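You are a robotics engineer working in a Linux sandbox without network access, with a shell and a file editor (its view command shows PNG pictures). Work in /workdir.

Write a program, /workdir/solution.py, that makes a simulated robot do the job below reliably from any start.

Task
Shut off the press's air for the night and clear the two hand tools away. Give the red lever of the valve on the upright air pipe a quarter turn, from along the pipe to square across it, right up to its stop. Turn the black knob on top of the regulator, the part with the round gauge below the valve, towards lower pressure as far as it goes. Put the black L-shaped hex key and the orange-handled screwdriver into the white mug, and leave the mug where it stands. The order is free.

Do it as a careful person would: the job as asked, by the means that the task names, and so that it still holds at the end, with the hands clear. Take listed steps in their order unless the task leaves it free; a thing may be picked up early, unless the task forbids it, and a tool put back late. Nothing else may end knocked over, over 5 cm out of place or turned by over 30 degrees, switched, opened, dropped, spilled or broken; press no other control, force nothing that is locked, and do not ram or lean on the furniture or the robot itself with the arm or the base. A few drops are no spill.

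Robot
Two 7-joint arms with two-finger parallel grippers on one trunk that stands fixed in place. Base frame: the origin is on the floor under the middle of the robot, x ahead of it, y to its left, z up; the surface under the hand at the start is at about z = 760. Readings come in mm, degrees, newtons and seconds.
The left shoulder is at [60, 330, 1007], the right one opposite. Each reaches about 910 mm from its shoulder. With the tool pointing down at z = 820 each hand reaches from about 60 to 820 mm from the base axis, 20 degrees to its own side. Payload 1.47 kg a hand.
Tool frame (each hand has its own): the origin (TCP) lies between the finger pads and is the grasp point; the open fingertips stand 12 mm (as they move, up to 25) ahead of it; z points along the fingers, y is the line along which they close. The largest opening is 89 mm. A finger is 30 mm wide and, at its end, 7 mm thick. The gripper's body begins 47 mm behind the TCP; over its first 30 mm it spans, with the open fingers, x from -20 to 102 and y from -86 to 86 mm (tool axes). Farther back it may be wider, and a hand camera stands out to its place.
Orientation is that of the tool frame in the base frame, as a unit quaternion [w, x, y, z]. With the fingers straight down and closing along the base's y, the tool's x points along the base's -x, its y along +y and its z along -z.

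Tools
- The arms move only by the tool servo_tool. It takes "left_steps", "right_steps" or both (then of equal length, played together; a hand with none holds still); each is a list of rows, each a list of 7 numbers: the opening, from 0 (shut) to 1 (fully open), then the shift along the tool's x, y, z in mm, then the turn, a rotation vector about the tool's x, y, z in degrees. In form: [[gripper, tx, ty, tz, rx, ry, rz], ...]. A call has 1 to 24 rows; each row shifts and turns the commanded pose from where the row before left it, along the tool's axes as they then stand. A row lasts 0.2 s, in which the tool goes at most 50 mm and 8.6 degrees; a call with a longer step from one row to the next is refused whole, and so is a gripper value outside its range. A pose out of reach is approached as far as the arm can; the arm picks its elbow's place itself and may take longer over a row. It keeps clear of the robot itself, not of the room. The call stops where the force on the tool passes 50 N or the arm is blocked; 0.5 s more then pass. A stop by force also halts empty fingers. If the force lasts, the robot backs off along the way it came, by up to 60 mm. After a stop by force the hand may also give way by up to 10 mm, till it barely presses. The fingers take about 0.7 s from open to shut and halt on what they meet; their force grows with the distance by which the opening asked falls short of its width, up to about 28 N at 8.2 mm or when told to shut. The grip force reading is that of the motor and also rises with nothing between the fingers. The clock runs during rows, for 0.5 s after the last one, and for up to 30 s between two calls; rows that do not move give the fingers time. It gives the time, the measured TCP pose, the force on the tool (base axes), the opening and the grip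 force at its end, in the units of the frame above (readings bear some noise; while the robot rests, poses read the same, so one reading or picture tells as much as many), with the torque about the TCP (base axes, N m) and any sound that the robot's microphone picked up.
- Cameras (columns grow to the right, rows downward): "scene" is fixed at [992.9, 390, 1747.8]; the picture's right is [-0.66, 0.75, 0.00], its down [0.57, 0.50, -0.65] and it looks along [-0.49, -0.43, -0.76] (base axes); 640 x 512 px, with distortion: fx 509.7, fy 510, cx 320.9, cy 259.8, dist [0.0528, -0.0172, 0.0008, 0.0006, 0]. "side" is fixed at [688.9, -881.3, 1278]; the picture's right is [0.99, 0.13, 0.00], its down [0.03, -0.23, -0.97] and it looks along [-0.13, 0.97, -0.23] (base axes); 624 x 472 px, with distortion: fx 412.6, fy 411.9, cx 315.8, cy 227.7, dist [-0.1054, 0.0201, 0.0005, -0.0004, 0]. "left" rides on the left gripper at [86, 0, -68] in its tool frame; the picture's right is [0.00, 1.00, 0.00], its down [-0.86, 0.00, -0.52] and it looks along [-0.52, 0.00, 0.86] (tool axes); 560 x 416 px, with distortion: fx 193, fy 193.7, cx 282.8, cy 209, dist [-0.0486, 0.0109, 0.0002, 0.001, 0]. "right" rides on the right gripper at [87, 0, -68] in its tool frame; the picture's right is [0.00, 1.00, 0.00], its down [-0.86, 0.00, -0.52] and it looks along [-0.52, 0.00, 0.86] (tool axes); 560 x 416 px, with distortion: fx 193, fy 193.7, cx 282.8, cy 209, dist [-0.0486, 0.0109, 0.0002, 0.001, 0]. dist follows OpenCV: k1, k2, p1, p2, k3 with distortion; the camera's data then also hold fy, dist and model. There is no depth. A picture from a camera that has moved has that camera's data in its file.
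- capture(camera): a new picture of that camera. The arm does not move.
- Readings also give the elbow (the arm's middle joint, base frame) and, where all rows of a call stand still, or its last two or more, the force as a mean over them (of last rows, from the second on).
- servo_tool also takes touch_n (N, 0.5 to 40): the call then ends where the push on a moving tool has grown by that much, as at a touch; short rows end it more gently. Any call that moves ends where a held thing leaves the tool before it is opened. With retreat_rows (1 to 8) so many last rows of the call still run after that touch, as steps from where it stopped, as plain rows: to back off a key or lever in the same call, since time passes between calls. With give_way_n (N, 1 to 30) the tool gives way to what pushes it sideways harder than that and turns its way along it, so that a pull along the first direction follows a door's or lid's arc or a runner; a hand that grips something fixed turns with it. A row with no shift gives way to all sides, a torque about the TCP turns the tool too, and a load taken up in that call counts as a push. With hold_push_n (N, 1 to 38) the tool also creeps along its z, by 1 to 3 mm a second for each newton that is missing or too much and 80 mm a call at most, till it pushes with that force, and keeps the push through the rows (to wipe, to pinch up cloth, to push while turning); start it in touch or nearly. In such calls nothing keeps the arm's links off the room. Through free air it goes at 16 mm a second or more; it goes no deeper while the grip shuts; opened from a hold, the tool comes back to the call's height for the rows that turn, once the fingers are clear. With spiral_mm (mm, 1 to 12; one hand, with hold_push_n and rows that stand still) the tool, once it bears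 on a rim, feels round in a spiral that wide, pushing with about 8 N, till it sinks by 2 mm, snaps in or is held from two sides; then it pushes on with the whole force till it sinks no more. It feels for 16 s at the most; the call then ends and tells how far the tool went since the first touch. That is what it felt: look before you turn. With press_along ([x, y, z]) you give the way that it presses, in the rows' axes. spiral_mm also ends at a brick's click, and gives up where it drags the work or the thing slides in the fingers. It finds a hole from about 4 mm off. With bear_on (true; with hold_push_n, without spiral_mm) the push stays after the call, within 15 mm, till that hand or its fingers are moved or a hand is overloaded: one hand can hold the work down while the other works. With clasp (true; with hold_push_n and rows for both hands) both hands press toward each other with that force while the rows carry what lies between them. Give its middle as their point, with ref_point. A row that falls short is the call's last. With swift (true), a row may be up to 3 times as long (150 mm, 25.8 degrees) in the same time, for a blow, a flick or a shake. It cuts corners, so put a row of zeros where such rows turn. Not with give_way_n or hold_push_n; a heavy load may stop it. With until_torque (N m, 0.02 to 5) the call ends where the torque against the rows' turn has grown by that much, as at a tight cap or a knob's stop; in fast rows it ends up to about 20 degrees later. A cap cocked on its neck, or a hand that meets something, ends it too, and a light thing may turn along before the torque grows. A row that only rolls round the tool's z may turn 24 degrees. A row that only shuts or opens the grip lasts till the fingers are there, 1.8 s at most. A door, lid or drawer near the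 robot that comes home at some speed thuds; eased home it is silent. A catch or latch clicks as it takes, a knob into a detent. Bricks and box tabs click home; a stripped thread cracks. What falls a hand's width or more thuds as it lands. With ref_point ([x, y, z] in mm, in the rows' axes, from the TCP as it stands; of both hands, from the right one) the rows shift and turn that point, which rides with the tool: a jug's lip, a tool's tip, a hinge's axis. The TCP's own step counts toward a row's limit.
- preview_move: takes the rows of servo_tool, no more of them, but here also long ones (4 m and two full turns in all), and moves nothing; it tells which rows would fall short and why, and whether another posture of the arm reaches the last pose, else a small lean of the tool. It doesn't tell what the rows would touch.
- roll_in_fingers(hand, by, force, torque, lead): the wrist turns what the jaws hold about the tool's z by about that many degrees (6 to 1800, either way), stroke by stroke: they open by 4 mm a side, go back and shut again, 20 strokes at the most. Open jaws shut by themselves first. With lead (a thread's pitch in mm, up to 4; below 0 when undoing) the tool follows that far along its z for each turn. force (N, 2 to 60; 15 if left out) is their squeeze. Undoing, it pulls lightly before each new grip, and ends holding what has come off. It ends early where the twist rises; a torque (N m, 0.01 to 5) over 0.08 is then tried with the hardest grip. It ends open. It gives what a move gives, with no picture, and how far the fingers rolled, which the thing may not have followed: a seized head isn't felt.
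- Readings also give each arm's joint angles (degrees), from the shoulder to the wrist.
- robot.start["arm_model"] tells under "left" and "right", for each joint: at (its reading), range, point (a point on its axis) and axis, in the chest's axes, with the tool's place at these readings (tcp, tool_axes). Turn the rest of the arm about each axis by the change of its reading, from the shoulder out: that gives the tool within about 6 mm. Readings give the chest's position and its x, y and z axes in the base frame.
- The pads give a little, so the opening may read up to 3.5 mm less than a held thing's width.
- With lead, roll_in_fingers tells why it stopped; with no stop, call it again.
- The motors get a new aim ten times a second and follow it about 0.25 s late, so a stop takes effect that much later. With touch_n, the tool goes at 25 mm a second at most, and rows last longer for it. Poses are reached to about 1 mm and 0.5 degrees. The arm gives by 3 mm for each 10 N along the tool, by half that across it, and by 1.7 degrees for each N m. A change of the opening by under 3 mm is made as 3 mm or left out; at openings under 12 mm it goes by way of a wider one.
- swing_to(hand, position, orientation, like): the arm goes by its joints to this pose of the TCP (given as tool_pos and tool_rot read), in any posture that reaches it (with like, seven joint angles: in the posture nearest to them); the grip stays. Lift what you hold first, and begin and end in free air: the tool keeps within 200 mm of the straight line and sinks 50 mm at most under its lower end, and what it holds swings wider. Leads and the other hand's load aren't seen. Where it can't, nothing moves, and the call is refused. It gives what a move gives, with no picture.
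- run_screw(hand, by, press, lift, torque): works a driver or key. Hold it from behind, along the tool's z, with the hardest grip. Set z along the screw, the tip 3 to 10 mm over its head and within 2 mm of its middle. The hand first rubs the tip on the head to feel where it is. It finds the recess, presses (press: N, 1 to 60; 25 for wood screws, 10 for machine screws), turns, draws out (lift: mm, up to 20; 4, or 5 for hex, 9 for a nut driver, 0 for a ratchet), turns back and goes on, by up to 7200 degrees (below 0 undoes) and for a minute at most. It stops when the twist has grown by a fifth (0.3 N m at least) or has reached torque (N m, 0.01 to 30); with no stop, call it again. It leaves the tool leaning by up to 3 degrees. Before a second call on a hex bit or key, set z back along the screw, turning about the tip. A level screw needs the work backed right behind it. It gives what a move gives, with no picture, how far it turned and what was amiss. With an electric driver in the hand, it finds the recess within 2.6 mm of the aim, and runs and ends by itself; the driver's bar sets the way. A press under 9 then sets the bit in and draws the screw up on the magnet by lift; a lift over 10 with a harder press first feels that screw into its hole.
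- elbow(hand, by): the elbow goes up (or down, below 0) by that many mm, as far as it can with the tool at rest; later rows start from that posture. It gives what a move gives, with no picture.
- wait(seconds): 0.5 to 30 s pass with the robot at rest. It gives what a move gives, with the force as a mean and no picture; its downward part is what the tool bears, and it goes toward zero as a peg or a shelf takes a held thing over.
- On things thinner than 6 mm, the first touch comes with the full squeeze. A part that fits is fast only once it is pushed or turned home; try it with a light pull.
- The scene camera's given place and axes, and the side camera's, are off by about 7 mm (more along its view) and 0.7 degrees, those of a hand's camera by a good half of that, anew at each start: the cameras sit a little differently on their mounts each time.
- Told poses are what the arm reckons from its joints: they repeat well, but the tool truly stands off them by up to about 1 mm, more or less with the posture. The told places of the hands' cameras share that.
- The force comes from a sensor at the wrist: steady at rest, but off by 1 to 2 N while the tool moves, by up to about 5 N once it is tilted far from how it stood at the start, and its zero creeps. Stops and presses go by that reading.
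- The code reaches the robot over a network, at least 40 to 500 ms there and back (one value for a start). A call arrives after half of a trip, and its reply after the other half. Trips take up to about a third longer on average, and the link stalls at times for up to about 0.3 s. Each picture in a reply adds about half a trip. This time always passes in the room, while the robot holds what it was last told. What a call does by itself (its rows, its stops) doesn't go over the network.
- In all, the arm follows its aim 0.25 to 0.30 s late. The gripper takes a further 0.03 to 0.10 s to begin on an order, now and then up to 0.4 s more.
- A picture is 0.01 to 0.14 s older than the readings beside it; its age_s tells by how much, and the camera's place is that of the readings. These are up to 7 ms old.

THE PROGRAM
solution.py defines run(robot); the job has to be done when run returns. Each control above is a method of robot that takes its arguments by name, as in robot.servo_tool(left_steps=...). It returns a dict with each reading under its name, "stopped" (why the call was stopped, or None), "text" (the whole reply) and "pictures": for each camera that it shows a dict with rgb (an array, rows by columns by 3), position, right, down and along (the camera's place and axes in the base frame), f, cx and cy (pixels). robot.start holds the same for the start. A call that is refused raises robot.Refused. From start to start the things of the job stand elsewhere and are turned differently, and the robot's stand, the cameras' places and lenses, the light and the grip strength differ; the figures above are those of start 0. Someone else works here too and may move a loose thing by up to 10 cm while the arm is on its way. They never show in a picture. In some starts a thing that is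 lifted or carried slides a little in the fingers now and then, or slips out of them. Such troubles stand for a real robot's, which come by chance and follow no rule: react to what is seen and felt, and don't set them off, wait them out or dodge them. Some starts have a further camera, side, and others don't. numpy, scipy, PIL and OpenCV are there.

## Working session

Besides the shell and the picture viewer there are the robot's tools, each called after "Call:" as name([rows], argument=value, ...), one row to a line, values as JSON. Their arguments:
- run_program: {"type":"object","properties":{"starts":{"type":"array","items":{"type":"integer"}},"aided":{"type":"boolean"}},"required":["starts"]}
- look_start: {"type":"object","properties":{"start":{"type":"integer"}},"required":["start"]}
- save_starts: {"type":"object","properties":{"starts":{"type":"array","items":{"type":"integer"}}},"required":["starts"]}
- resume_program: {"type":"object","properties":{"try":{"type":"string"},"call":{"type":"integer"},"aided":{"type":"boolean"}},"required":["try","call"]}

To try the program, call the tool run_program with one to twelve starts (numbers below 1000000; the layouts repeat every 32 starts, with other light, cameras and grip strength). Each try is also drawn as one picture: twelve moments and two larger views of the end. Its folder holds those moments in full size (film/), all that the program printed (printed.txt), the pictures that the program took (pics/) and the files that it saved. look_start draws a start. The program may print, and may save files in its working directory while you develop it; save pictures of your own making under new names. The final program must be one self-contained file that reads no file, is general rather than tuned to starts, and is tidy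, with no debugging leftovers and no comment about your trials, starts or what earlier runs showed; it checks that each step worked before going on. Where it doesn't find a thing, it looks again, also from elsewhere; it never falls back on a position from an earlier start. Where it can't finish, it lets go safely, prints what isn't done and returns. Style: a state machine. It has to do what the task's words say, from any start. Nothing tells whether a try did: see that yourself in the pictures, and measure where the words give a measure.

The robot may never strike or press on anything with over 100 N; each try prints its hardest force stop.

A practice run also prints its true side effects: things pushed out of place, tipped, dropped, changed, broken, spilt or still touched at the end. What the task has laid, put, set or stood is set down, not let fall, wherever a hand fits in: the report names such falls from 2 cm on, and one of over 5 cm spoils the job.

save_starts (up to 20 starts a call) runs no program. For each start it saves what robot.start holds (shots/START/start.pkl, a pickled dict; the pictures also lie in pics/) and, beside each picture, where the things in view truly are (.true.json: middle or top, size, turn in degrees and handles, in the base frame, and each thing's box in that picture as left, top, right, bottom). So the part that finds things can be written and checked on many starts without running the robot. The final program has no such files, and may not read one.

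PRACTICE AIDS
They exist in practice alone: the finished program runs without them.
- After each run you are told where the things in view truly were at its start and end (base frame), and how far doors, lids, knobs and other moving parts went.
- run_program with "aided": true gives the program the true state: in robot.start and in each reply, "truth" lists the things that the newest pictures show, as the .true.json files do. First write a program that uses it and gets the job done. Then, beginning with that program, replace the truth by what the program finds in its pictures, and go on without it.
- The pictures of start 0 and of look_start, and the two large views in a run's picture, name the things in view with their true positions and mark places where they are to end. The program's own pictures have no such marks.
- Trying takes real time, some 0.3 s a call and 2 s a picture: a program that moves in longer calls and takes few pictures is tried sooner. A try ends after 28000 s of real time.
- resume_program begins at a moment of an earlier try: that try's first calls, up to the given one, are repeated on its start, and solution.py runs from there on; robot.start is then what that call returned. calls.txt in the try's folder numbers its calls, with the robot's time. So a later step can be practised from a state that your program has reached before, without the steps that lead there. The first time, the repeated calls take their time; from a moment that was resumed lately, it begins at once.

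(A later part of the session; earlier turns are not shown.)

```bash
cd /workdir && cat src/c_world.py src/d_plan.py
```

```text
# ---------------------------------------------------------------- things and obstacles

@dataclass
class HandTool:
    """A tool's shape in its own frame; x runs towards the end that goes into the mug first."""
    name: str
    balls: np.ndarray        # centre and radius of balls that wrap it
    height: float            # of its origin over the bench as it lies
    droop: float             # of its x axis as it lies
    foot: np.ndarray         # middle of the end that goes in first
    thickness: float         # where it is held
    opening: float           # of the fingers before they take it
    release: float           # of the fingers to let it go
    tip_clearance: float     # of the fingers over the bench as they take it


KEY = HandTool("hex key", np.vstack([chain((-45, 0, 0, 2.8), (45, 0, 0, 2.8), 13),
                                     chain((45, 8, 0, 2.8), (45, 31, 0, 2.8), 4)]),
               2.5, 0.0, np.array([47.5, 8.0, 0.0]), 5.0, 24.0, 13.0, 0.0)
DRIVER = HandTool("screwdriver", np.vstack([chain((86, 0, 0, 17), (53, 0, 0, 16.5), 4),
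                                            chain((38, 0, 0, 15), (9, 0, 0, 12), 3),
                                            chain((-8, 0, 0, 3), (-99, 0, 0, 3), 10)]),
                  11.0, -4.2, np.array([102.0, 0.0, 0.0]), 25.0, 44.0, 42.0, 1.5)
SHAFT = replace(DRIVER, thickness=6.0, opening=24.0, release=24.0, tip_clearance=0.0)
RAISED_KEY = replace(KEY, opening=20.0, tip_clearance=3.0)
TOOLS = {tool.name: tool for tool in (KEY, DRIVER)}
PROPPED = 6.0                        # the least slope of a key that the fingers can reach round
KEY_BEND, KEY_PROP = 45.0, -8.0      # along the key: its short arm, and where it is laid on the screwdriver's shaft


def lying(tool, x, y, yaw, flipped=False):
    return np.array([x, y, BENCH + tool.height]), turn(Z, yaw) @ turn(Y, tool.droop) @ turn(X, 180 * flipped)


def tilted(key, degrees):
    """The key with its long arm raised about the short one."""
    bend, R = out_of(key, KEY_BEND * X), turn(np.cross(Z, key[1][:, 0]), degrees) @ key[1]
    return bend - KEY_BEND * R[:, 0], R


def crossing(key, driver):
    """How far along the key and along the screwdriver their axes cross, seen from above."""
    lines = np.column_stack([key[1][:2, 0], -driver[1][:2, 0]])
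    return np.linalg.lstsq(lines, (driver[0] - key[0])[:2], rcond=None)[0]


def propped_slope(driver, along_key, along_driver):
    """The slope of a key whose long arm lies on the screwdriver's shaft."""
    rise = out_of(driver, along_driver * X)[2] + 5.5 - BENCH - KEY.height
    return np.degrees(np.arcsin(rise / (KEY_BEND - along_key)))


def load_of(tool, pose):
    return np.column_stack([out_of(pose, tool.balls[:, :3]), tool.balls[:, 3]])


def slope(key):
    return np.degrees(np.arcsin(-key[1][2, 0]))


def standing(x, y, yaw):
    return np.array([x, y, 0.0]), turn(Z, yaw)


def box(pose, low, high):
    middle, half = (np.array(high) + low) / 2, (np.array(high) - low) / 2

    def distance(points):
        over = np.abs(into(pose, points) - middle) - half
        return np.linalg.norm(np.maximum(over, 0), axis=-1) + np.minimum(over.max(-1), 0)
    return distance


def tube(centre, outer, bottom, top, inner=None):
    inner = -outer if inner is None else inner

    def distance(points):
        radius = np.hypot(points[..., 0] - centre[0], points[..., 1] - centre[1])
        aside = np.maximum(radius - outer, inner - radius)
        beyond = np.maximum(points[..., 2] - top, bottom - points[..., 2])
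        return np.hypot(np.maximum(aside, 0), np.maximum(beyond, 0)) + np.minimum(np.maximum(aside, beyond), 0)
    return distance


def heap(centres, radii):
    def distance(points):
        square = (points ** 2).sum(-1)[..., None] - 2 * points @ centres.T + (centres ** 2).sum(-1)
        return (np.sqrt(np.maximum(square, 0)) - radii).min(-1)
    return distance


def lever_pose(fitting, angle):
    """The lever's frame: origin at the pivot, z along the lever."""
    return out_of(fitting, PIVOT), fitting[1] @ turn(-X, angle)


def fixed_equipment(fitting):
    """The air fitting and the equipment that it serves, by name."""
    def at(x, y):
        return out_of(fitting, (x, y, 0))
    bends = [(0, -125, 933), (-5, -175, 922), (-12, -200, 880), (-22, -220, 835), (-32, -250, 810), (-35, -300, 805)]
    hose = np.vstack([chain(a, b, 5) for a, b in zip(bends, bends[1:])])
    return [("pipe", tube(at(0, 0), 12.5, 920, 3000)),
            ("pipe", tube(at(0, 0), 20, 1088, 1160)),
            ("pipe", box(fitting, (-13, -75, 920), (13, 0, 946))),
            ("stand", box(fitting, (-33, -33, BENCH), (33, 33, BENCH + 7))),
            ("stand", box(fitting, (10, -20, BENCH), (24, 20, 1055))),
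            ("stand", box(fitting, (-18, -21, 975), (24, 21, 995))),
            ("regulator", box(fitting, (-44, -118, 908), (23, -72, KNOB[2]))),
            ("regulator", tube(at(*KNOB[:2]), 18, 835, 910)),
            ("knob", tube(at(*KNOB[:2]), KNOB_RADIUS, KNOB[2], KNOB[2] + KNOB_HEIGHT)),
            ("hose", heap(out_of(fitting, hose), 6.0)),
            ("press", box(fitting, (-72, -1400, 798), (15, -299, 836))),
            ("press", box(fitting, (-85, -1400, BENCH), (60, -375, 836))),
            ("press", box(fitting, (-65, -1400, BENCH), (15, -465, 885))),
            ("rods", box(fitting, (-245, -1100, BENCH), (-70, -376, 800))),
            ("rods", box(fitting, (-372, -1100, BENCH), (-245, -432, 800)))]


@dataclass
class World:
    """What has been seen so far."""
    fitting: tuple = None
    lever: float = 0.0
    mug: tuple = None                                # x towards its handle
    on_bench: dict = field(default_factory=dict)     # a tool's name: its pose
    in_mug: dict = field(default_factory=dict)       # a tool's name: where its foot and its top are from the mug's axis

    def obstacles(self):
        robot = standing(0, 0, 0)
        found = [("bench", lambda points: points[..., 2] - BENCH),
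                 ("robot", tube((-30, 0), 55, 0, 1600)),
                 ("robot", box(robot, (-130, -170, 1470), (70, 170, 1700))),
                 ("robot", tube((60, 330), 62, 0, 1060)), ("robot", tube((60, -330), 62, 0, 1060))]
        if self.fitting is None:
            found.append(("unseen", lambda points: 640 - points[..., 0]))
        else:
            found += fixed_equipment(self.fitting)
            found.append(("lever", box(lever_pose(self.fitting, self.lever), (-4, -9, -12), (4, 9, SLEEVE[1]))))
        if self.mug is None:
            found.append(("unseen", lambda points: points[..., 2] - MUG_RIM - 30))
        else:
            found.append(("mug", tube(self.mug[0], MUG_OUTER, BENCH, MUG_RIM, MUG_INNER)))
            found.append(("mug", box(self.mug, (MUG_OUTER, -14, BENCH + 20), (78, 14, MUG_RIM - 8))))
            if DRIVER.name in self.in_mug:
                found.append(("mug", tube(self.mug[0], 85, MUG_RIM, MUG_RIM + 115)))
        for name, pose in self.on_bench.items():
            balls = load_of(TOOLS[name], pose)
            found.append((name, heap(balls[:, :3], balls[:, 3] + 5)))
        return found
# ---------------------------------------------------------------- planning

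@dataclass
class Option:
    """One way to do a piece of work: the tool's poses, joined by straight moves."""
    poses: list
    cost: float = 0.0
    load: np.ndarray = None      # balls of what is carried, in the tool's frame
    detail: object = None


@dataclass
class Leg:
    """What holds on the way to a pose."""
    width: float                 # of the fingers
    touches: tuple = ()          # what the fingers and their load may touch
    loaded: bool = False
    slack: float = 0.0           # taken off the usual clearances


@dataclass
class Work:
    """Options that share their legs."""
    options: list
    legs: list
    hardest: int = 0             # the pose that is hardest to reach


@dataclass
class Route:
    hand: str
    option: Option
    joints: np.ndarray           # the posture at each pose
    cost: float


class Planner:
    LINK_GAP, PALM_GAP, FINGER_GAP, SWING_GAP = 16.0, 7.0, 3.0, 22.0

    def __init__(self, start, world):
        self.arms = {hand: Arm(start, hand) for hand in HANDS}
        self.world = world
        self.whim = 0.0          # random cost given to each option, so that a failed way is not tried for ever
        self.rng = np.random.default_rng(1)

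    def surroundings(self, hand, other_joints):
        other = self.arms[HANDS[hand == "left"]]
        in_tool = np.vstack([PALM_BALLS[-11:], (0, 55, -35, 40), (0, -55, -35, 40), (0, 0, -5, 40)])
        centres = other.balls(np.array([other_joints], float), in_tool[:, :3])[0]
        radii = np.r_[LINK_BALLS[:, 4], in_tool[:, 3]] + 15
        return self.world.obstacles() + [("other arm", heap(centres, radii))]

    def room(self, hand, q, width, obstacles, touches=(), load=None, gap=None):
        """For each posture, by how much the nearest part keeps more than its clearance."""
        parts = [PALM_BALLS, finger_balls(width), np.zeros((0, 4)) if load is None else load]
        in_tool = np.vstack(parts)
        centres = self.arms[hand].balls(q, in_tool[:, :3])
        gaps = np.repeat([self.LINK_GAP, self.PALM_GAP, self.FINGER_GAP, self.FINGER_GAP],
                         [len(LINK_BALLS)] + [len(part) for part in parts])
        radii = np.r_[LINK_BALLS[:, 4], in_tool[:, 3]] + (gaps if gap is None else gap)
        least = np.full(len(q), np.inf)
        for name, distance in obstacles:
            span = slice(UPPER_ARM if name == "robot" else 0,
                         len(LINK_BALLS) + len(PALM_BALLS) if name in touches else None)
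            least = np.minimum(least, (distance(centres[:, span]) - radii[span]).min(1))
        return least

    def trace(self, arm, q, first, last):
        """The postures that straight moves lead through, and which of the moves can be made."""
        shift = last[0] - first[0]
        spin = rotvec(first[1].transpose(0, 2, 1) @ last[1])
        count = int(np.ceil(max(1, np.linalg.norm(shift, axis=1).max() / 22,
                                np.degrees(np.linalg.norm(spin, axis=1).max()) / 8)))
        postures, fine = [q], np.ones(len(q), bool)
        for part in np.arange(1, count + 1) / count:
            q, missing = arm.settle(q, first[0] + part * shift,
                                    first[1] @ Rotation.from_rotvec(part * spin).as_matrix(), 3, 1e-4)
            fine &= (missing < 1) & arm.easy(q) & (np.abs(q - postures[-1]).max(1) < 28)
            postures.append(q)
        return np.stack(postures, 1), fine

    def routes(self, hand, work, joints, from_here, tries):
        """The options that the arm can follow, cheapest first, with the postures of each leg."""
        arm, count = self.arms[hand], len(work.legs)
        points = np.reshape([[pose[0] for pose in option.poses] for option in work.options], (-1, count, 3))
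        turns = np.reshape([[pose[1] for pose in option.poses] for option in work.options], (-1, count, 3, 3))
        which = np.flatnonzero(arm.reaches(points, turns).all(1))
        if not len(which):
            return
        if from_here:
            q = np.tile(joints, (len(which), 1))
            order = [(k - 1, k) for k in range(count)]
            tcp, R = arm.pose(joints)
            points = np.concatenate([points, np.broadcast_to(tcp, (len(points), 1, 3))], 1)
            turns = np.concatenate([turns, np.broadcast_to(R, (len(points), 1, 3, 3))], 1)
            reached, legs = {-1: q}, {}
        else:
            which = np.repeat(which, tries)
            goal = points[which, work.hardest], turns[which, work.hardest]
            q, _ = arm.settle(arm.guesses(goal[0], self.rng), *goal, 22, 2e-2)
            q, missing = arm.settle(q, *goal, 8, 1e-4)
            fine = (missing < 0.5) & arm.easy(q)
            which, reached, legs = which[fine], {work.hardest: q[fine]}, {}
            order = [(k + 1, k) for k in range(work.hardest - 1, -1, -1)]
            order += [(k - 1, k) for k in range(work.hardest + 1, count)]
        for a, b in order:
            if not len(which):
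                return
            leg, fine = self.trace(arm, reached[a], (points[which, a], turns[which, a]),
                                   (points[which, b], turns[which, b]))
            reached[b], legs[max(a, b)] = leg[:, -1], leg
            which = which[fine]
            reached, legs = ({k: q[fine] for k, q in kept.items()} for kept in (reached, legs))
        if not len(which):
            return
        postures = np.stack([reached[k] for k in range(count)], 1)
        elbow = arm.forward(postures[:, work.hardest])[2][:, 3]
        cost = (np.array([option.cost + self.whim * self.rng.random() for option in work.options])[which]
                + sum(np.abs(np.diff(leg, axis=1)).max(2).sum(1) for leg in legs.values()) / 100
                + np.abs(postures[:, 0] - joints).max(1) / 150
                + np.maximum(0, 1250 - elbow[:, 2]) / 150
                + np.maximum(0, np.abs(postures[..., ::2]).max((1, 2)) - 120) / 30
                + np.maximum(0, 45 - postures[..., 3].min(1)) / 15)
        for i in np.argsort(cost):
            yield Route(hand, work.options[which[i]], postures[i], cost[i]), {k: leg[i] for k, leg in legs.items()}

    def plan(self, hand, work, joints, other_joints, from_here=False, tries=6, patience=1500):
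        """The cheapest route that keeps clear of everything, or None."""
        obstacles = self.surroundings(hand, other_joints)
        best, cleared = None, 0
        for route, paths in itertools.islice(self.routes(hand, work, joints, from_here, tries), patience):
            if best and (route.cost > best.cost or cleared > 12):
                break
            least = np.inf
            if not from_here:
                least = self.room(hand, route.joints[:1], work.legs[0].width, obstacles, gap=self.SWING_GAP)[0]
            for k in sorted(paths, key=lambda k: abs(k - work.hardest)):
                if least < 0:
                    break
                leg = work.legs[k]
                load = route.option.load if leg.loaded else None
                least = min(least, self.room(hand, paths[k], leg.width, obstacles, leg.touches, load).min() + leg.slack)
            if least >= 0:
                cleared += 1
                route.cost += max(0, 8 - least) / 8
                if best is None or route.cost < best.cost:
                    best = route
        return best

    def swing_path(self, hand, first, last, width, other_joints):
        """Postures to swing through from the first to the last, or None."""
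        arm, obstacles = self.arms[hand], self.surroundings(hand, other_joints)
        least = min(0, self.room(hand, np.array([first, last]), width, obstacles, gap=self.SWING_GAP).min()) - 1

        def clear(a, b):
            q = chain(a, b, int(np.abs(b - a).max() / 3) + 2)
            return all(self.room(hand, part, width, obstacles, gap=self.SWING_GAP).min() >= least
                       for part in (q[::6], q))

        if clear(first, last):
            return [last]
        vias = np.vstack([(first + last) / 2 + self.rng.normal(0, 22, (60, 7)),
                          first + self.rng.normal(0, 20, (50, 7)), last + self.rng.normal(0, 20, (50, 7)),
                          arm.parked + self.rng.normal(0, 30, (40, 7))])
        vias = vias[arm.easy(vias) & (self.room(hand, vias, width, obstacles, gap=2 * self.SWING_GAP) > 0)]
        vias = sorted(vias, key=lambda q: np.linalg.norm(q - first) + np.linalg.norm(q - last))
        leaving, arriving = [], []
        for via in vias:
            leaves, arrives = clear(first, via), clear(via, last)
            if leaves and arrives:
                return [via, last]
            leaving += [via] * leaves
            arriving += [via] * arrives
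        for a, b in itertools.product(leaving[:12], arriving[:12]):
            if clear(a, b):
                return [a, b, last]
        return None
```

```bash
cd /workdir && cat src/e_ways.py src/f_body.py
```

```text
# ---------------------------------------------------------------- ways to do the work

SHUT_FINGERS = np.vstack([chain((x, 7 * side, tip_reach(0)), (x, 12 * side, tip_reach(0) - 36), 37)
                          for x in (-15, 15) for side in (-1, 1)])


@dataclass
class Push:
    """How the shut fingers lie against the lever's trailing side; they roll with it and bear on its far end."""
    fitting: tuple
    radius: float
    attitude: np.ndarray     # of the tool at the lever's stop

    def pose(self, angle, gap=0.0):
        """The tool's pose, and how far the fingers reach past the lever's front face."""
        lever = lever_pose(self.fitting, angle)
        R = self.attitude @ turn(Z, 86 - angle)
        edges = SHUT_FINGERS @ R.T @ lever[1]
        x = 11 - edges[:, 0].max()
        beside = edges[np.abs(edges[:, 0] + x) <= SLEEVE_HALF[0] + 0.5]
        if not len(beside):
            beside = edges
        y = -SLEEVE_HALF[1] - gap - beside[:, 1].max()
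        tips = edges[::37]
        reach = tips[tips[:, 1] > tips[:, 1].max() - 3, 0].max() + x + SLEEVE_HALF[0]
        return (out_of(lever, (x, y, self.radius - tips[:, 2].mean())), R), reach

    def angle(self, tcp):
        """How far the lever is turned when the fingers bear on it from there."""
        return min(np.arange(0, 105, 0.5), key=lambda angle: np.linalg.norm(self.pose(angle)[0][0] - tcp))


def lever_work(fitting, angle):
    """Stand off, go in beside the lever, push it round, ease off, come out."""
    options = []
    for yaw, pitch, radius, roll in itertools.product(range(-30, 31, 10), (-12, 0, 12), (90, 76), (0, 90, -90)):
        push = Push(fitting, radius, fitting[1] @ aimed(yaw, pitch) @ turn(Z, roll))
        arc, reaches = zip(*(push.pose(a) for a in np.linspace(angle, 96, 7)))
        if min(reaches) > 9:
            first, last = push.pose(angle, 8)[0], push.pose(90, 8)[0]
            poses = [backed(first, 90), first, *arc[1:], last, backed(last, 90)]
            cost = (15 - min(reaches)) / 4 + (abs(yaw) + abs(pitch)) / 40 + (90 - radius) / 10 + (roll == 0)
            options.append(Option(poses, cost, detail=push))
    return Work(options, [Leg(0)] + [Leg(0, ("lever",), slack=2)] * 9, hardest=2)


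KNOB_OPENING = 52.0


def knob_work(fitting):
    """Stand off, then go round the knob from the start of a stroke to its end."""
    centre = out_of(fitting, KNOB + 22.5 * Z)
    options = []
    for middle, stroke, pitch, ahead in itertools.product(range(-48, 49, 6), (54, 38, 24, 14), (12, 4, 20), (11, 16)):
        grips = [backed((centre, fitting[1] @ aimed(middle + part * stroke, pitch)), ahead) for part in (-0.5, 0, 0.5)]
        cost = 80 / stroke + abs(pitch - 12) / 16 + (ahead - 11) / 5
        options.append(Option([backed(grips[0], 80), *grips], cost, detail=(stroke, ahead)))
    return Work(options, [Leg(KNOB_OPENING)] + [Leg(KNOB_OPENING, ("knob",), slack=2)] * 3, hardest=2)


def pinch(tool, point, along, pitch, roll=0.0, camera_behind=True):
    """The pose for taking a lying bar: the fingers aim at the point and lean along the bar by pitch."""
    along = unit(along * (1, 1, 0))
    R = turn(along, roll) @ turn(np.cross(along, Z), pitch) @ axes(-Z, -along if camera_behind else along)
    lowest = (np.vstack([tip_corners(tool.thickness), tip_corners(tool.opening)]) @ R.T)[:, 2].min()
    height = BENCH + tool.tip_clearance - lowest
    return point + R[:, 2] * (height - point[2]) / R[2, 2], R


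def grips(tool, pose):
    """Grips by the end that stays on top in the mug, each with its cost."""
    along = pose[1][:, 0]
    if tool is KEY:
        return [(pinch(KEY, out_of(pose, (-42, 0, 0)), along, 0), 0)]
    if tool is RAISED_KEY:
        return [(pinch(tool, out_of(pose, (-38 + pitch / 8, 0, 0)), along, pitch, roll, behind),
                 abs(pitch) / 30 + abs(roll) / 15)
                for (pitch, behind), roll in itertools.product(
                    ((0, True), (12, True), (-12, True), (24, False), (34, False)), (0, 12, -12))]
    return [(pinch(DRIVER, out_of(pose, (3 + pitch / 8, 0, 0)), along, pitch, roll, behind),
             abs(pitch) / 12 + abs(roll) / 5)
            for (pitch, behind), roll in itertools.product(
                ((0, True), (10, True), (-10, True), (0, False), (12, False), (22, False)), (0, 6, -6))]


def stances(tool, world):
    """Ways for a tool to stand in the mug: its yaw and lean, its foot's place and a cost.

    The key leans on the far wall and leaves the near half free; the handle goes down where there is most room.
    """
    floor = world.mug[0] + MUG_FLOOR * Z
    spots = np.array([(x, y, 0) for x in range(-18, 19, 2) for y in range(-18, 19, 2)])
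    heights = chain((0, 0, 4), (0, 0, MUG_RIM - MUG_FLOOR), 8)
    for yaw, lean in itertools.product(range(0, 360, 20), (13, 19) if tool.name == KEY.name else (3, 9, 15)):
        if tool.name == KEY.name:
            yield yaw, lean, floor + (17 - lean) * heading(yaw) + 14 * Z, abs(lean - 13) / 12
            continue
        axis = spots[:, None] + heights + heights[:, 2:] * np.tan(np.radians(lean)) * heading(yaw)
        room = MUG_INNER - np.linalg.norm(axis[..., :2], axis=2).max(1)
        for foot, top in world.in_mug.values():
            room = np.minimum(room, heap(chain(foot, top, 20), 2.5)(axis).min(1) + 2)
        for gap in (4, 12):
            yield yaw, lean, floor + spots[room.argmax()] + gap * Z, max(0, 27 - room.max()) / 3 + gap / 12


def placings(tool, held, stands):
    """The poses over the mug, in it and drawn back for a tool held at this pose in the hand, with their cost."""
    foot = out_of(held, tool.foot)
    upright = axes(-held[1][:, 0], Z).T
    for yaw, lean, spot, cost in stands:
        tip = turn(Z, yaw) @ turn(Y, lean)
        R = tip @ upright
        inside = (spot - R @ foot, R)
        way_in, way_out = (tip[:, 2], -R[:, 2]) if tool is DRIVER else (Z, unit(Z - R[:, 2]))
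        yield [shifted(inside, (MUG_RIM + 24 - spot[2]) * way_in), inside, shifted(inside, 85 * way_out)], cost


def in_hand(grip, pose):
    return into(grip, pose[0]), grip[1].T @ pose[1]


def taking_legs(tool):
    on_bench = (tool.name, "bench") + (DRIVER.name,) * (tool is RAISED_KEY)
    return [Leg(tool.opening), Leg(tool.opening, on_bench, slack=2), Leg(tool.thickness, on_bench, True, 2)]


def pick_work(tool, pose, world):
    """Stand off, take the tool, lift it, and stand it in the mug."""
    options, stands = [], list(stances(tool, world))
    for grip, cost in grips(tool, pose):
        held = in_hand(grip, pose)
        taking = [backed(grip, 80), grip, shifted(grip, 120 * Z)]
        options += [Option(taking + poses, cost + more, load_of(tool, held))
                    for poses, more in placings(tool, held, stands)]
    placing = [Leg(tool.thickness, (tool.name,), True), Leg(tool.thickness, (tool.name,), True, 2),
               Leg(tool.release, (tool.name,), slack=1)]
    return Work(options, taking_legs(tool) + placing, hardest=1)


def pinches(tool, pose, shoulder):
    """Grips that are good enough to slide a tool over the bench: the key anywhere, the screwdriver by its shaft."""
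    if tool is KEY:
        part, spots = KEY, [((x, 0, 0), X) for x in (-32, -5, 21)] + [((45, 22, 0), Y)]
        leans = [(pitch, 0, skew) for pitch in (0, 15, 28, 38, 48, 57) for skew in (0, 20, -20)[:1 + 2 * (pitch > 30)]]
    else:
        part, spots = SHAFT, [((x, 0, 0), X) for x in (-30, -55, -80)]
        leans = [(pitch, roll, 0) for pitch in (0, 15, 28, 38, 48) for roll in (0, 12, -12, 22, -22)]
    for (spot, line), way, (pitch, roll, skew) in itertools.product(spots, (1, -1), leans):
        along = turn(Z, skew) @ pose[1] @ line * way
        if not pitch or along @ (pose[0] - shoulder) > 0:
            ahead = (15 / np.cos(np.radians(pitch)) - 5) * (pitch > 0)
            yield (pinch(part, out_of(pose, spot) + ahead * along, along, pitch, roll, camera_behind=False),
                   pitch / 30 + abs(roll) / 10 + abs(skew) / 20)


def way_clear(tool, world):
    """The shortest slide that takes a tool well clear of the other one without pushing that."""
    own = load_of(tool, world.on_bench[tool.name])
    for name, pose in world.on_bench.items():
        if name == tool.name:
            continue
        balls = load_of(TOOLS[name], pose)
        ways = np.array([heading(yaw) for yaw in range(0, 360, 15)])[:, None] * np.arange(0, 120, 4)[:, None]
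        gaps = (heap(balls[:, :3], balls[:, 3])(ways[:, :, None] + own[:, :3]) - own[:, 3]).min(2)
        gentle = np.minimum.accumulate(gaps, axis=1) >= min(gaps[0, 0], 5) - 1.5
        lengths = np.where(gentle & (gaps > 12), np.linalg.norm(ways, axis=2), np.inf)
        return ways[np.unravel_index(lengths.argmin(), lengths.shape)]
    return np.zeros(3)


def sliding_legs(tool):
    """The legs for standing off, taking, parting from the other tool and carrying."""
    off, taking, carrying = taking_legs(tool)
    return off, taking, replace(carrying, touches=("bench", *TOOLS)), carrying


def fetch_work(tool, world, shoulder, lift):
    """Stand off, pinch the tool where it can be reached, take it to a handier place at that lift, come away."""
    pose, options = world.on_bench[tool.name], []
    places, clear = list(handy_places(tool, world, shoulder)), way_clear(tool, world)
    for grip, cost in pinches(tool, pose, shoulder):
        held = in_hand(grip, pose)
        for shift, more in places:
            there = shifted(grip, shift)
            poses = [backed(grip, 70), grip, shifted(grip, clear + Z), shifted(grip, clear + lift * Z),
                     shifted(there, lift * Z), there, shifted(backed(there, 50), 40 * Z)]
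            options.append(Option(poses, cost + more, load_of(tool, held), shifted(pose, shift)))
    off, taking, parting, carrying = sliding_legs(KEY if tool is KEY else SHAFT)
    return Work(options, [off, taking, parting, carrying, carrying, carrying, taking], hardest=1)


def handy_places(tool, world, shoulder):
    """Shifts that bring a tool well inside the free part of the bench, each with its cost."""
    point = out_of(world.on_bench[tool.name], (20 if tool is KEY else -20) * X)
    for distance, yaw in itertools.product((110, 180, 260), range(0, 360, 24)):
        place = point + distance * heading(yaw)
        x, y, _ = into(world.fitting, place)
        reach = np.linalg.norm((place - shoulder)[:2])
        if -480 < x < -90 and -280 < y < 30 and reach < max(590, np.linalg.norm((point - shoulder)[:2]) - 30):
            crowding = max(0, 220 - np.linalg.norm((place - world.mug[0])[:2]))
            yield distance * heading(yaw), distance / 300 + max(0, reach - 520) / 40 + crowding / 30


LEANINGS = tuple(itertools.product((-42, -62), (90, -90, 75, -75, 105, -105)))


def leaning_key(driver, along, across, flipped):
    """The key with its short arm on the bench and its long arm on the screwdriver's shaft, there and at that angle."""
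    yaw, rise = bearing(driver[1][:, 0]) + across, propped_slope(driver, KEY_PROP, along)
    middle = out_of(driver, along * X) + ((KEY_BEND - KEY_PROP) * np.cos(np.radians(rise)) - KEY_BEND) * heading(yaw)
    return tilted(lying(KEY, *middle[:2], yaw, flipped), rise)


def propping_grips(key):
    return [pinch(KEY, out_of(key, 21 * X), key[1][:, 0], 0, camera_behind=behind) for behind in (True, False)]


def pinch_work(key):
    """Stand off and pinch the key as for propping it."""
    return Work([Option([backed(grip, 70), grip]) for grip in propping_grips(key)], taking_legs(KEY)[:2], hardest=1)


def prop_work(world, which, lift):
    """Stand off, pinch the key, bring it before the shaft, raise its long arm, lay that on the shaft, come away."""
    pose, options, clear = world.on_bench[KEY.name], [], way_clear(KEY, world)
    leaning = leaning_key(world.on_bench[DRIVER.name], *which, flipped=pose[1][2, 2] < 0)
    along = unit(leaning[1][:, 0] * (1, 1, 0))
    before = shifted(tilted(leaning, -slope(leaning)), (58 * along if lift < 20 else 0) + lift * Z)
    raised = shifted(tilted(leaning, 4), max(lift, 7) * Z)
    for grip in propping_grips(pose):
        hand = in_hand(pose, grip)
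        keys = [shifted(pose, clear + Z), shifted(pose, clear + lift * Z), before,
                shifted(raised, 58 * along * (lift < 20)), raised, shifted(leaning, 2 * Z)]
        poses = [(out_of(key, hand[0]), key[1] @ hand[1]) for key in keys]
        options.append(Option([backed(grip, 70), grip, *poses, backed(poses[-1], 70)],
                              np.linalg.norm(pose[0] - leaning[0]) / 300, load_of(KEY, in_hand(grip, pose)), leaning))
    off, taking, laying, carrying = sliding_legs(KEY)
    return Work(options, [off, taking, laying, carrying, carrying, carrying, laying, laying,
                          replace(laying, width=KEY.release, loaded=False)], hardest=1)


def look_work(target, distances, downs, yaws):
    """Poses from which the hand's camera looks at the target; the first of each list is liked best."""
    options = []
    for (i, distance), (j, down), yaw in itertools.product(enumerate(distances), enumerate(downs), yaws):
        R = aimed(yaw, down - CAMERA_TILT)
        camera = target - distance * aimed(yaw, down)[:, 2]
        options.append(Option([(camera - R @ CAMERA_AT, R)], (i + j) / 2 + abs(yaw - np.mean(yaws)) / 60))
    return Work(options, [Leg(WIDEST)])
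# ---------------------------------------------------------------- moving

def other(hand):
    return HANDS[hand == "left"]


class Body:
    """The robot's moves and readings."""

    def __init__(self, robot, planner):
        self.robot, self.planner, self.reading = robot, planner, robot.start
        self.aim = {hand: self.pose(hand) for hand in HANDS}
        self.asked = {hand: self.width(hand) for hand in HANDS}

    def pose(self, hand):
        w, x, y, z = self.reading[f"{hand}_tool_rot"]
        return np.array(self.reading[f"{hand}_tool_pos"], float), Rotation.from_quat([x, y, z, w]).as_matrix()

    def joints(self, hand):
        return np.array(self.reading[f"{hand}_joint angles"], float)

    def width(self, hand):
        return self.reading[f"{hand}_width"]

    def force(self, hand):
        return np.array(self.reading[f"{hand}_ft_force"], float)

    def servo(self, hand, steps, **stops):
        """Play rows of shifts and turns; gives the reason why they were stopped, or None."""
        opening = float(np.clip(self.asked[hand] / WIDEST, 0, 1))
        rows = [[opening, *map(float, step)] for step in steps]
        try:
            self.reading = self.robot.servo_tool(**{f"{hand}_steps": rows}, **stops)
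        except self.robot.Refused as refusal:
            raise Setback(f"a move was refused ({refusal})") from refusal
        if self.reading["stopped"]:
            self.aim[hand] = self.pose(hand)
        return self.reading["stopped"]

    def follow(self, hand, poses, pace=36.0, **stops):
        """Go straight from pose to pose, by pace mm a row at most; gives the reason of a stop, or None."""
        steps, (point, R) = [], self.aim[hand]
        for goal in poses:
            shift, spin = goal[0] - point, rotvec(R.T @ goal[1])
            count = int(np.ceil(max(1, np.linalg.norm(shift) / pace, np.degrees(np.linalg.norm(spin)) * 5 / pace)))
            for _ in range(count):
                step = [*(shift @ R / count), *np.degrees(spin / count)]
                point, R = point + shift / count, R @ Rotation.from_rotvec(spin / count).as_matrix()
                steps.append((step, (point, R)))
        for first in range(0, len(steps), 24):
            part = steps[first:first + 24]
            self.aim[hand] = part[-1][1]
            stopped = self.servo(hand, [step for step, _ in part], **stops)
            if stopped:
                return stopped
        return None

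    def go(self, hand, *poses, pace=36.0):
        """A move through free air, which has to arrive; what it misses by is made good once."""
        for way, tolerance in ((poses, 2.5), (poses[-1:], 7.0)):
            stopped = self.follow(hand, way, pace)
            if stopped:
                raise Setback(f"the {hand} hand was stopped on its way ({stopped})")
            point, R = self.pose(hand)
            if max(np.linalg.norm(point - way[-1][0]), 120 * np.linalg.norm(rotvec(R.T @ way[-1][1]))) < tolerance:
                return
            self.aim[hand] = point, R
        raise Setback(f"the {hand} hand fell short")

    def grip(self, hand, width):
        """Set the fingers' opening; gives the opening that they come to."""
        if abs(width - self.asked[hand]) > 0.5 or abs(width - self.width(hand)) > 3:
            self.asked[hand] = width
            self.servo(hand, [np.zeros(6)])
        return self.width(hand)

    def swing(self, hand, goal):
        """Go by the joints to a posture, in short hops along a path that keeps clear of the room."""
        arm = self.planner.arms[hand]
        for _ in range(4):
            if arm.apart(self.joints(hand), goal) < 2:
                return
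            path = self.planner.swing_path(hand, self.joints(hand), goal, self.width(hand), self.joints(other(hand)))
            if path and all(self.hop(hand, q) for q in self.hops(arm, self.joints(hand), path)):
                return
        raise Setback(f"the {hand} arm found no way to swing")

    def hops(self, arm, first, path):
        for last in path:
            heights = arm.forward(chain(first, last, 9))[0][:, 2]
            if np.abs(last - first).max() > 50 or heights.min() < heights[[0, -1]].min() - 20:
                yield from self.hops(arm, first, [(first + last) / 2, last])
            else:
                yield last
            first = last

    def hop(self, hand, q):
        """One swing, or rows along the same path if it is refused; tells whether the arm came to that posture."""
        arm = self.planner.arms[hand]
        point, R = arm.pose(q)
        x, y, z, w = Rotation.from_matrix(R).as_quat().tolist()
        try:
            self.reading = self.robot.swing_to(hand=hand, position=point.tolist(), orientation=[w, x, y, z],
                                               like=q.tolist())
            self.aim[hand] = self.pose(hand) if self.reading["stopped"] else (point, R)
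        except self.robot.Refused:
            self.follow(hand, [arm.pose(between) for between in chain(self.joints(hand), q, 7)[1:]])
        if self.reading["stopped"]:
            raise Setback(f"the {hand} arm was stopped in a swing ({self.reading['stopped']})")
        return arm.apart(self.joints(hand), q) < 60

    def park(self, hand):
        arm = self.planner.arms[hand]
        if arm.apart(self.joints(hand), arm.parked) > 60:
            self.swing(hand, arm.parked)

    def best_route(self, work):
        """The cheapest route of either hand, with the other one parked; work may depend on the hand."""
        routes = [self.planner.plan(hand, work(hand) if callable(work) else work, self.joints(hand),
                                    self.planner.arms[other(hand)].parked) for hand in HANDS]
        return min(filter(None, routes), key=lambda route: route.cost, default=None)

    def begin(self, route, width):
        """Bring the route's hand to its first pose, and the other one out of the way."""
        self.park(other(route.hand))
        self.swing(route.hand, route.joints[0])
        self.grip(route.hand, width)

    def route_from_here(self, hand, work):
        return self.planner.plan(hand, work, self.joints(hand), self.joints(other(hand)), from_here=True)
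```

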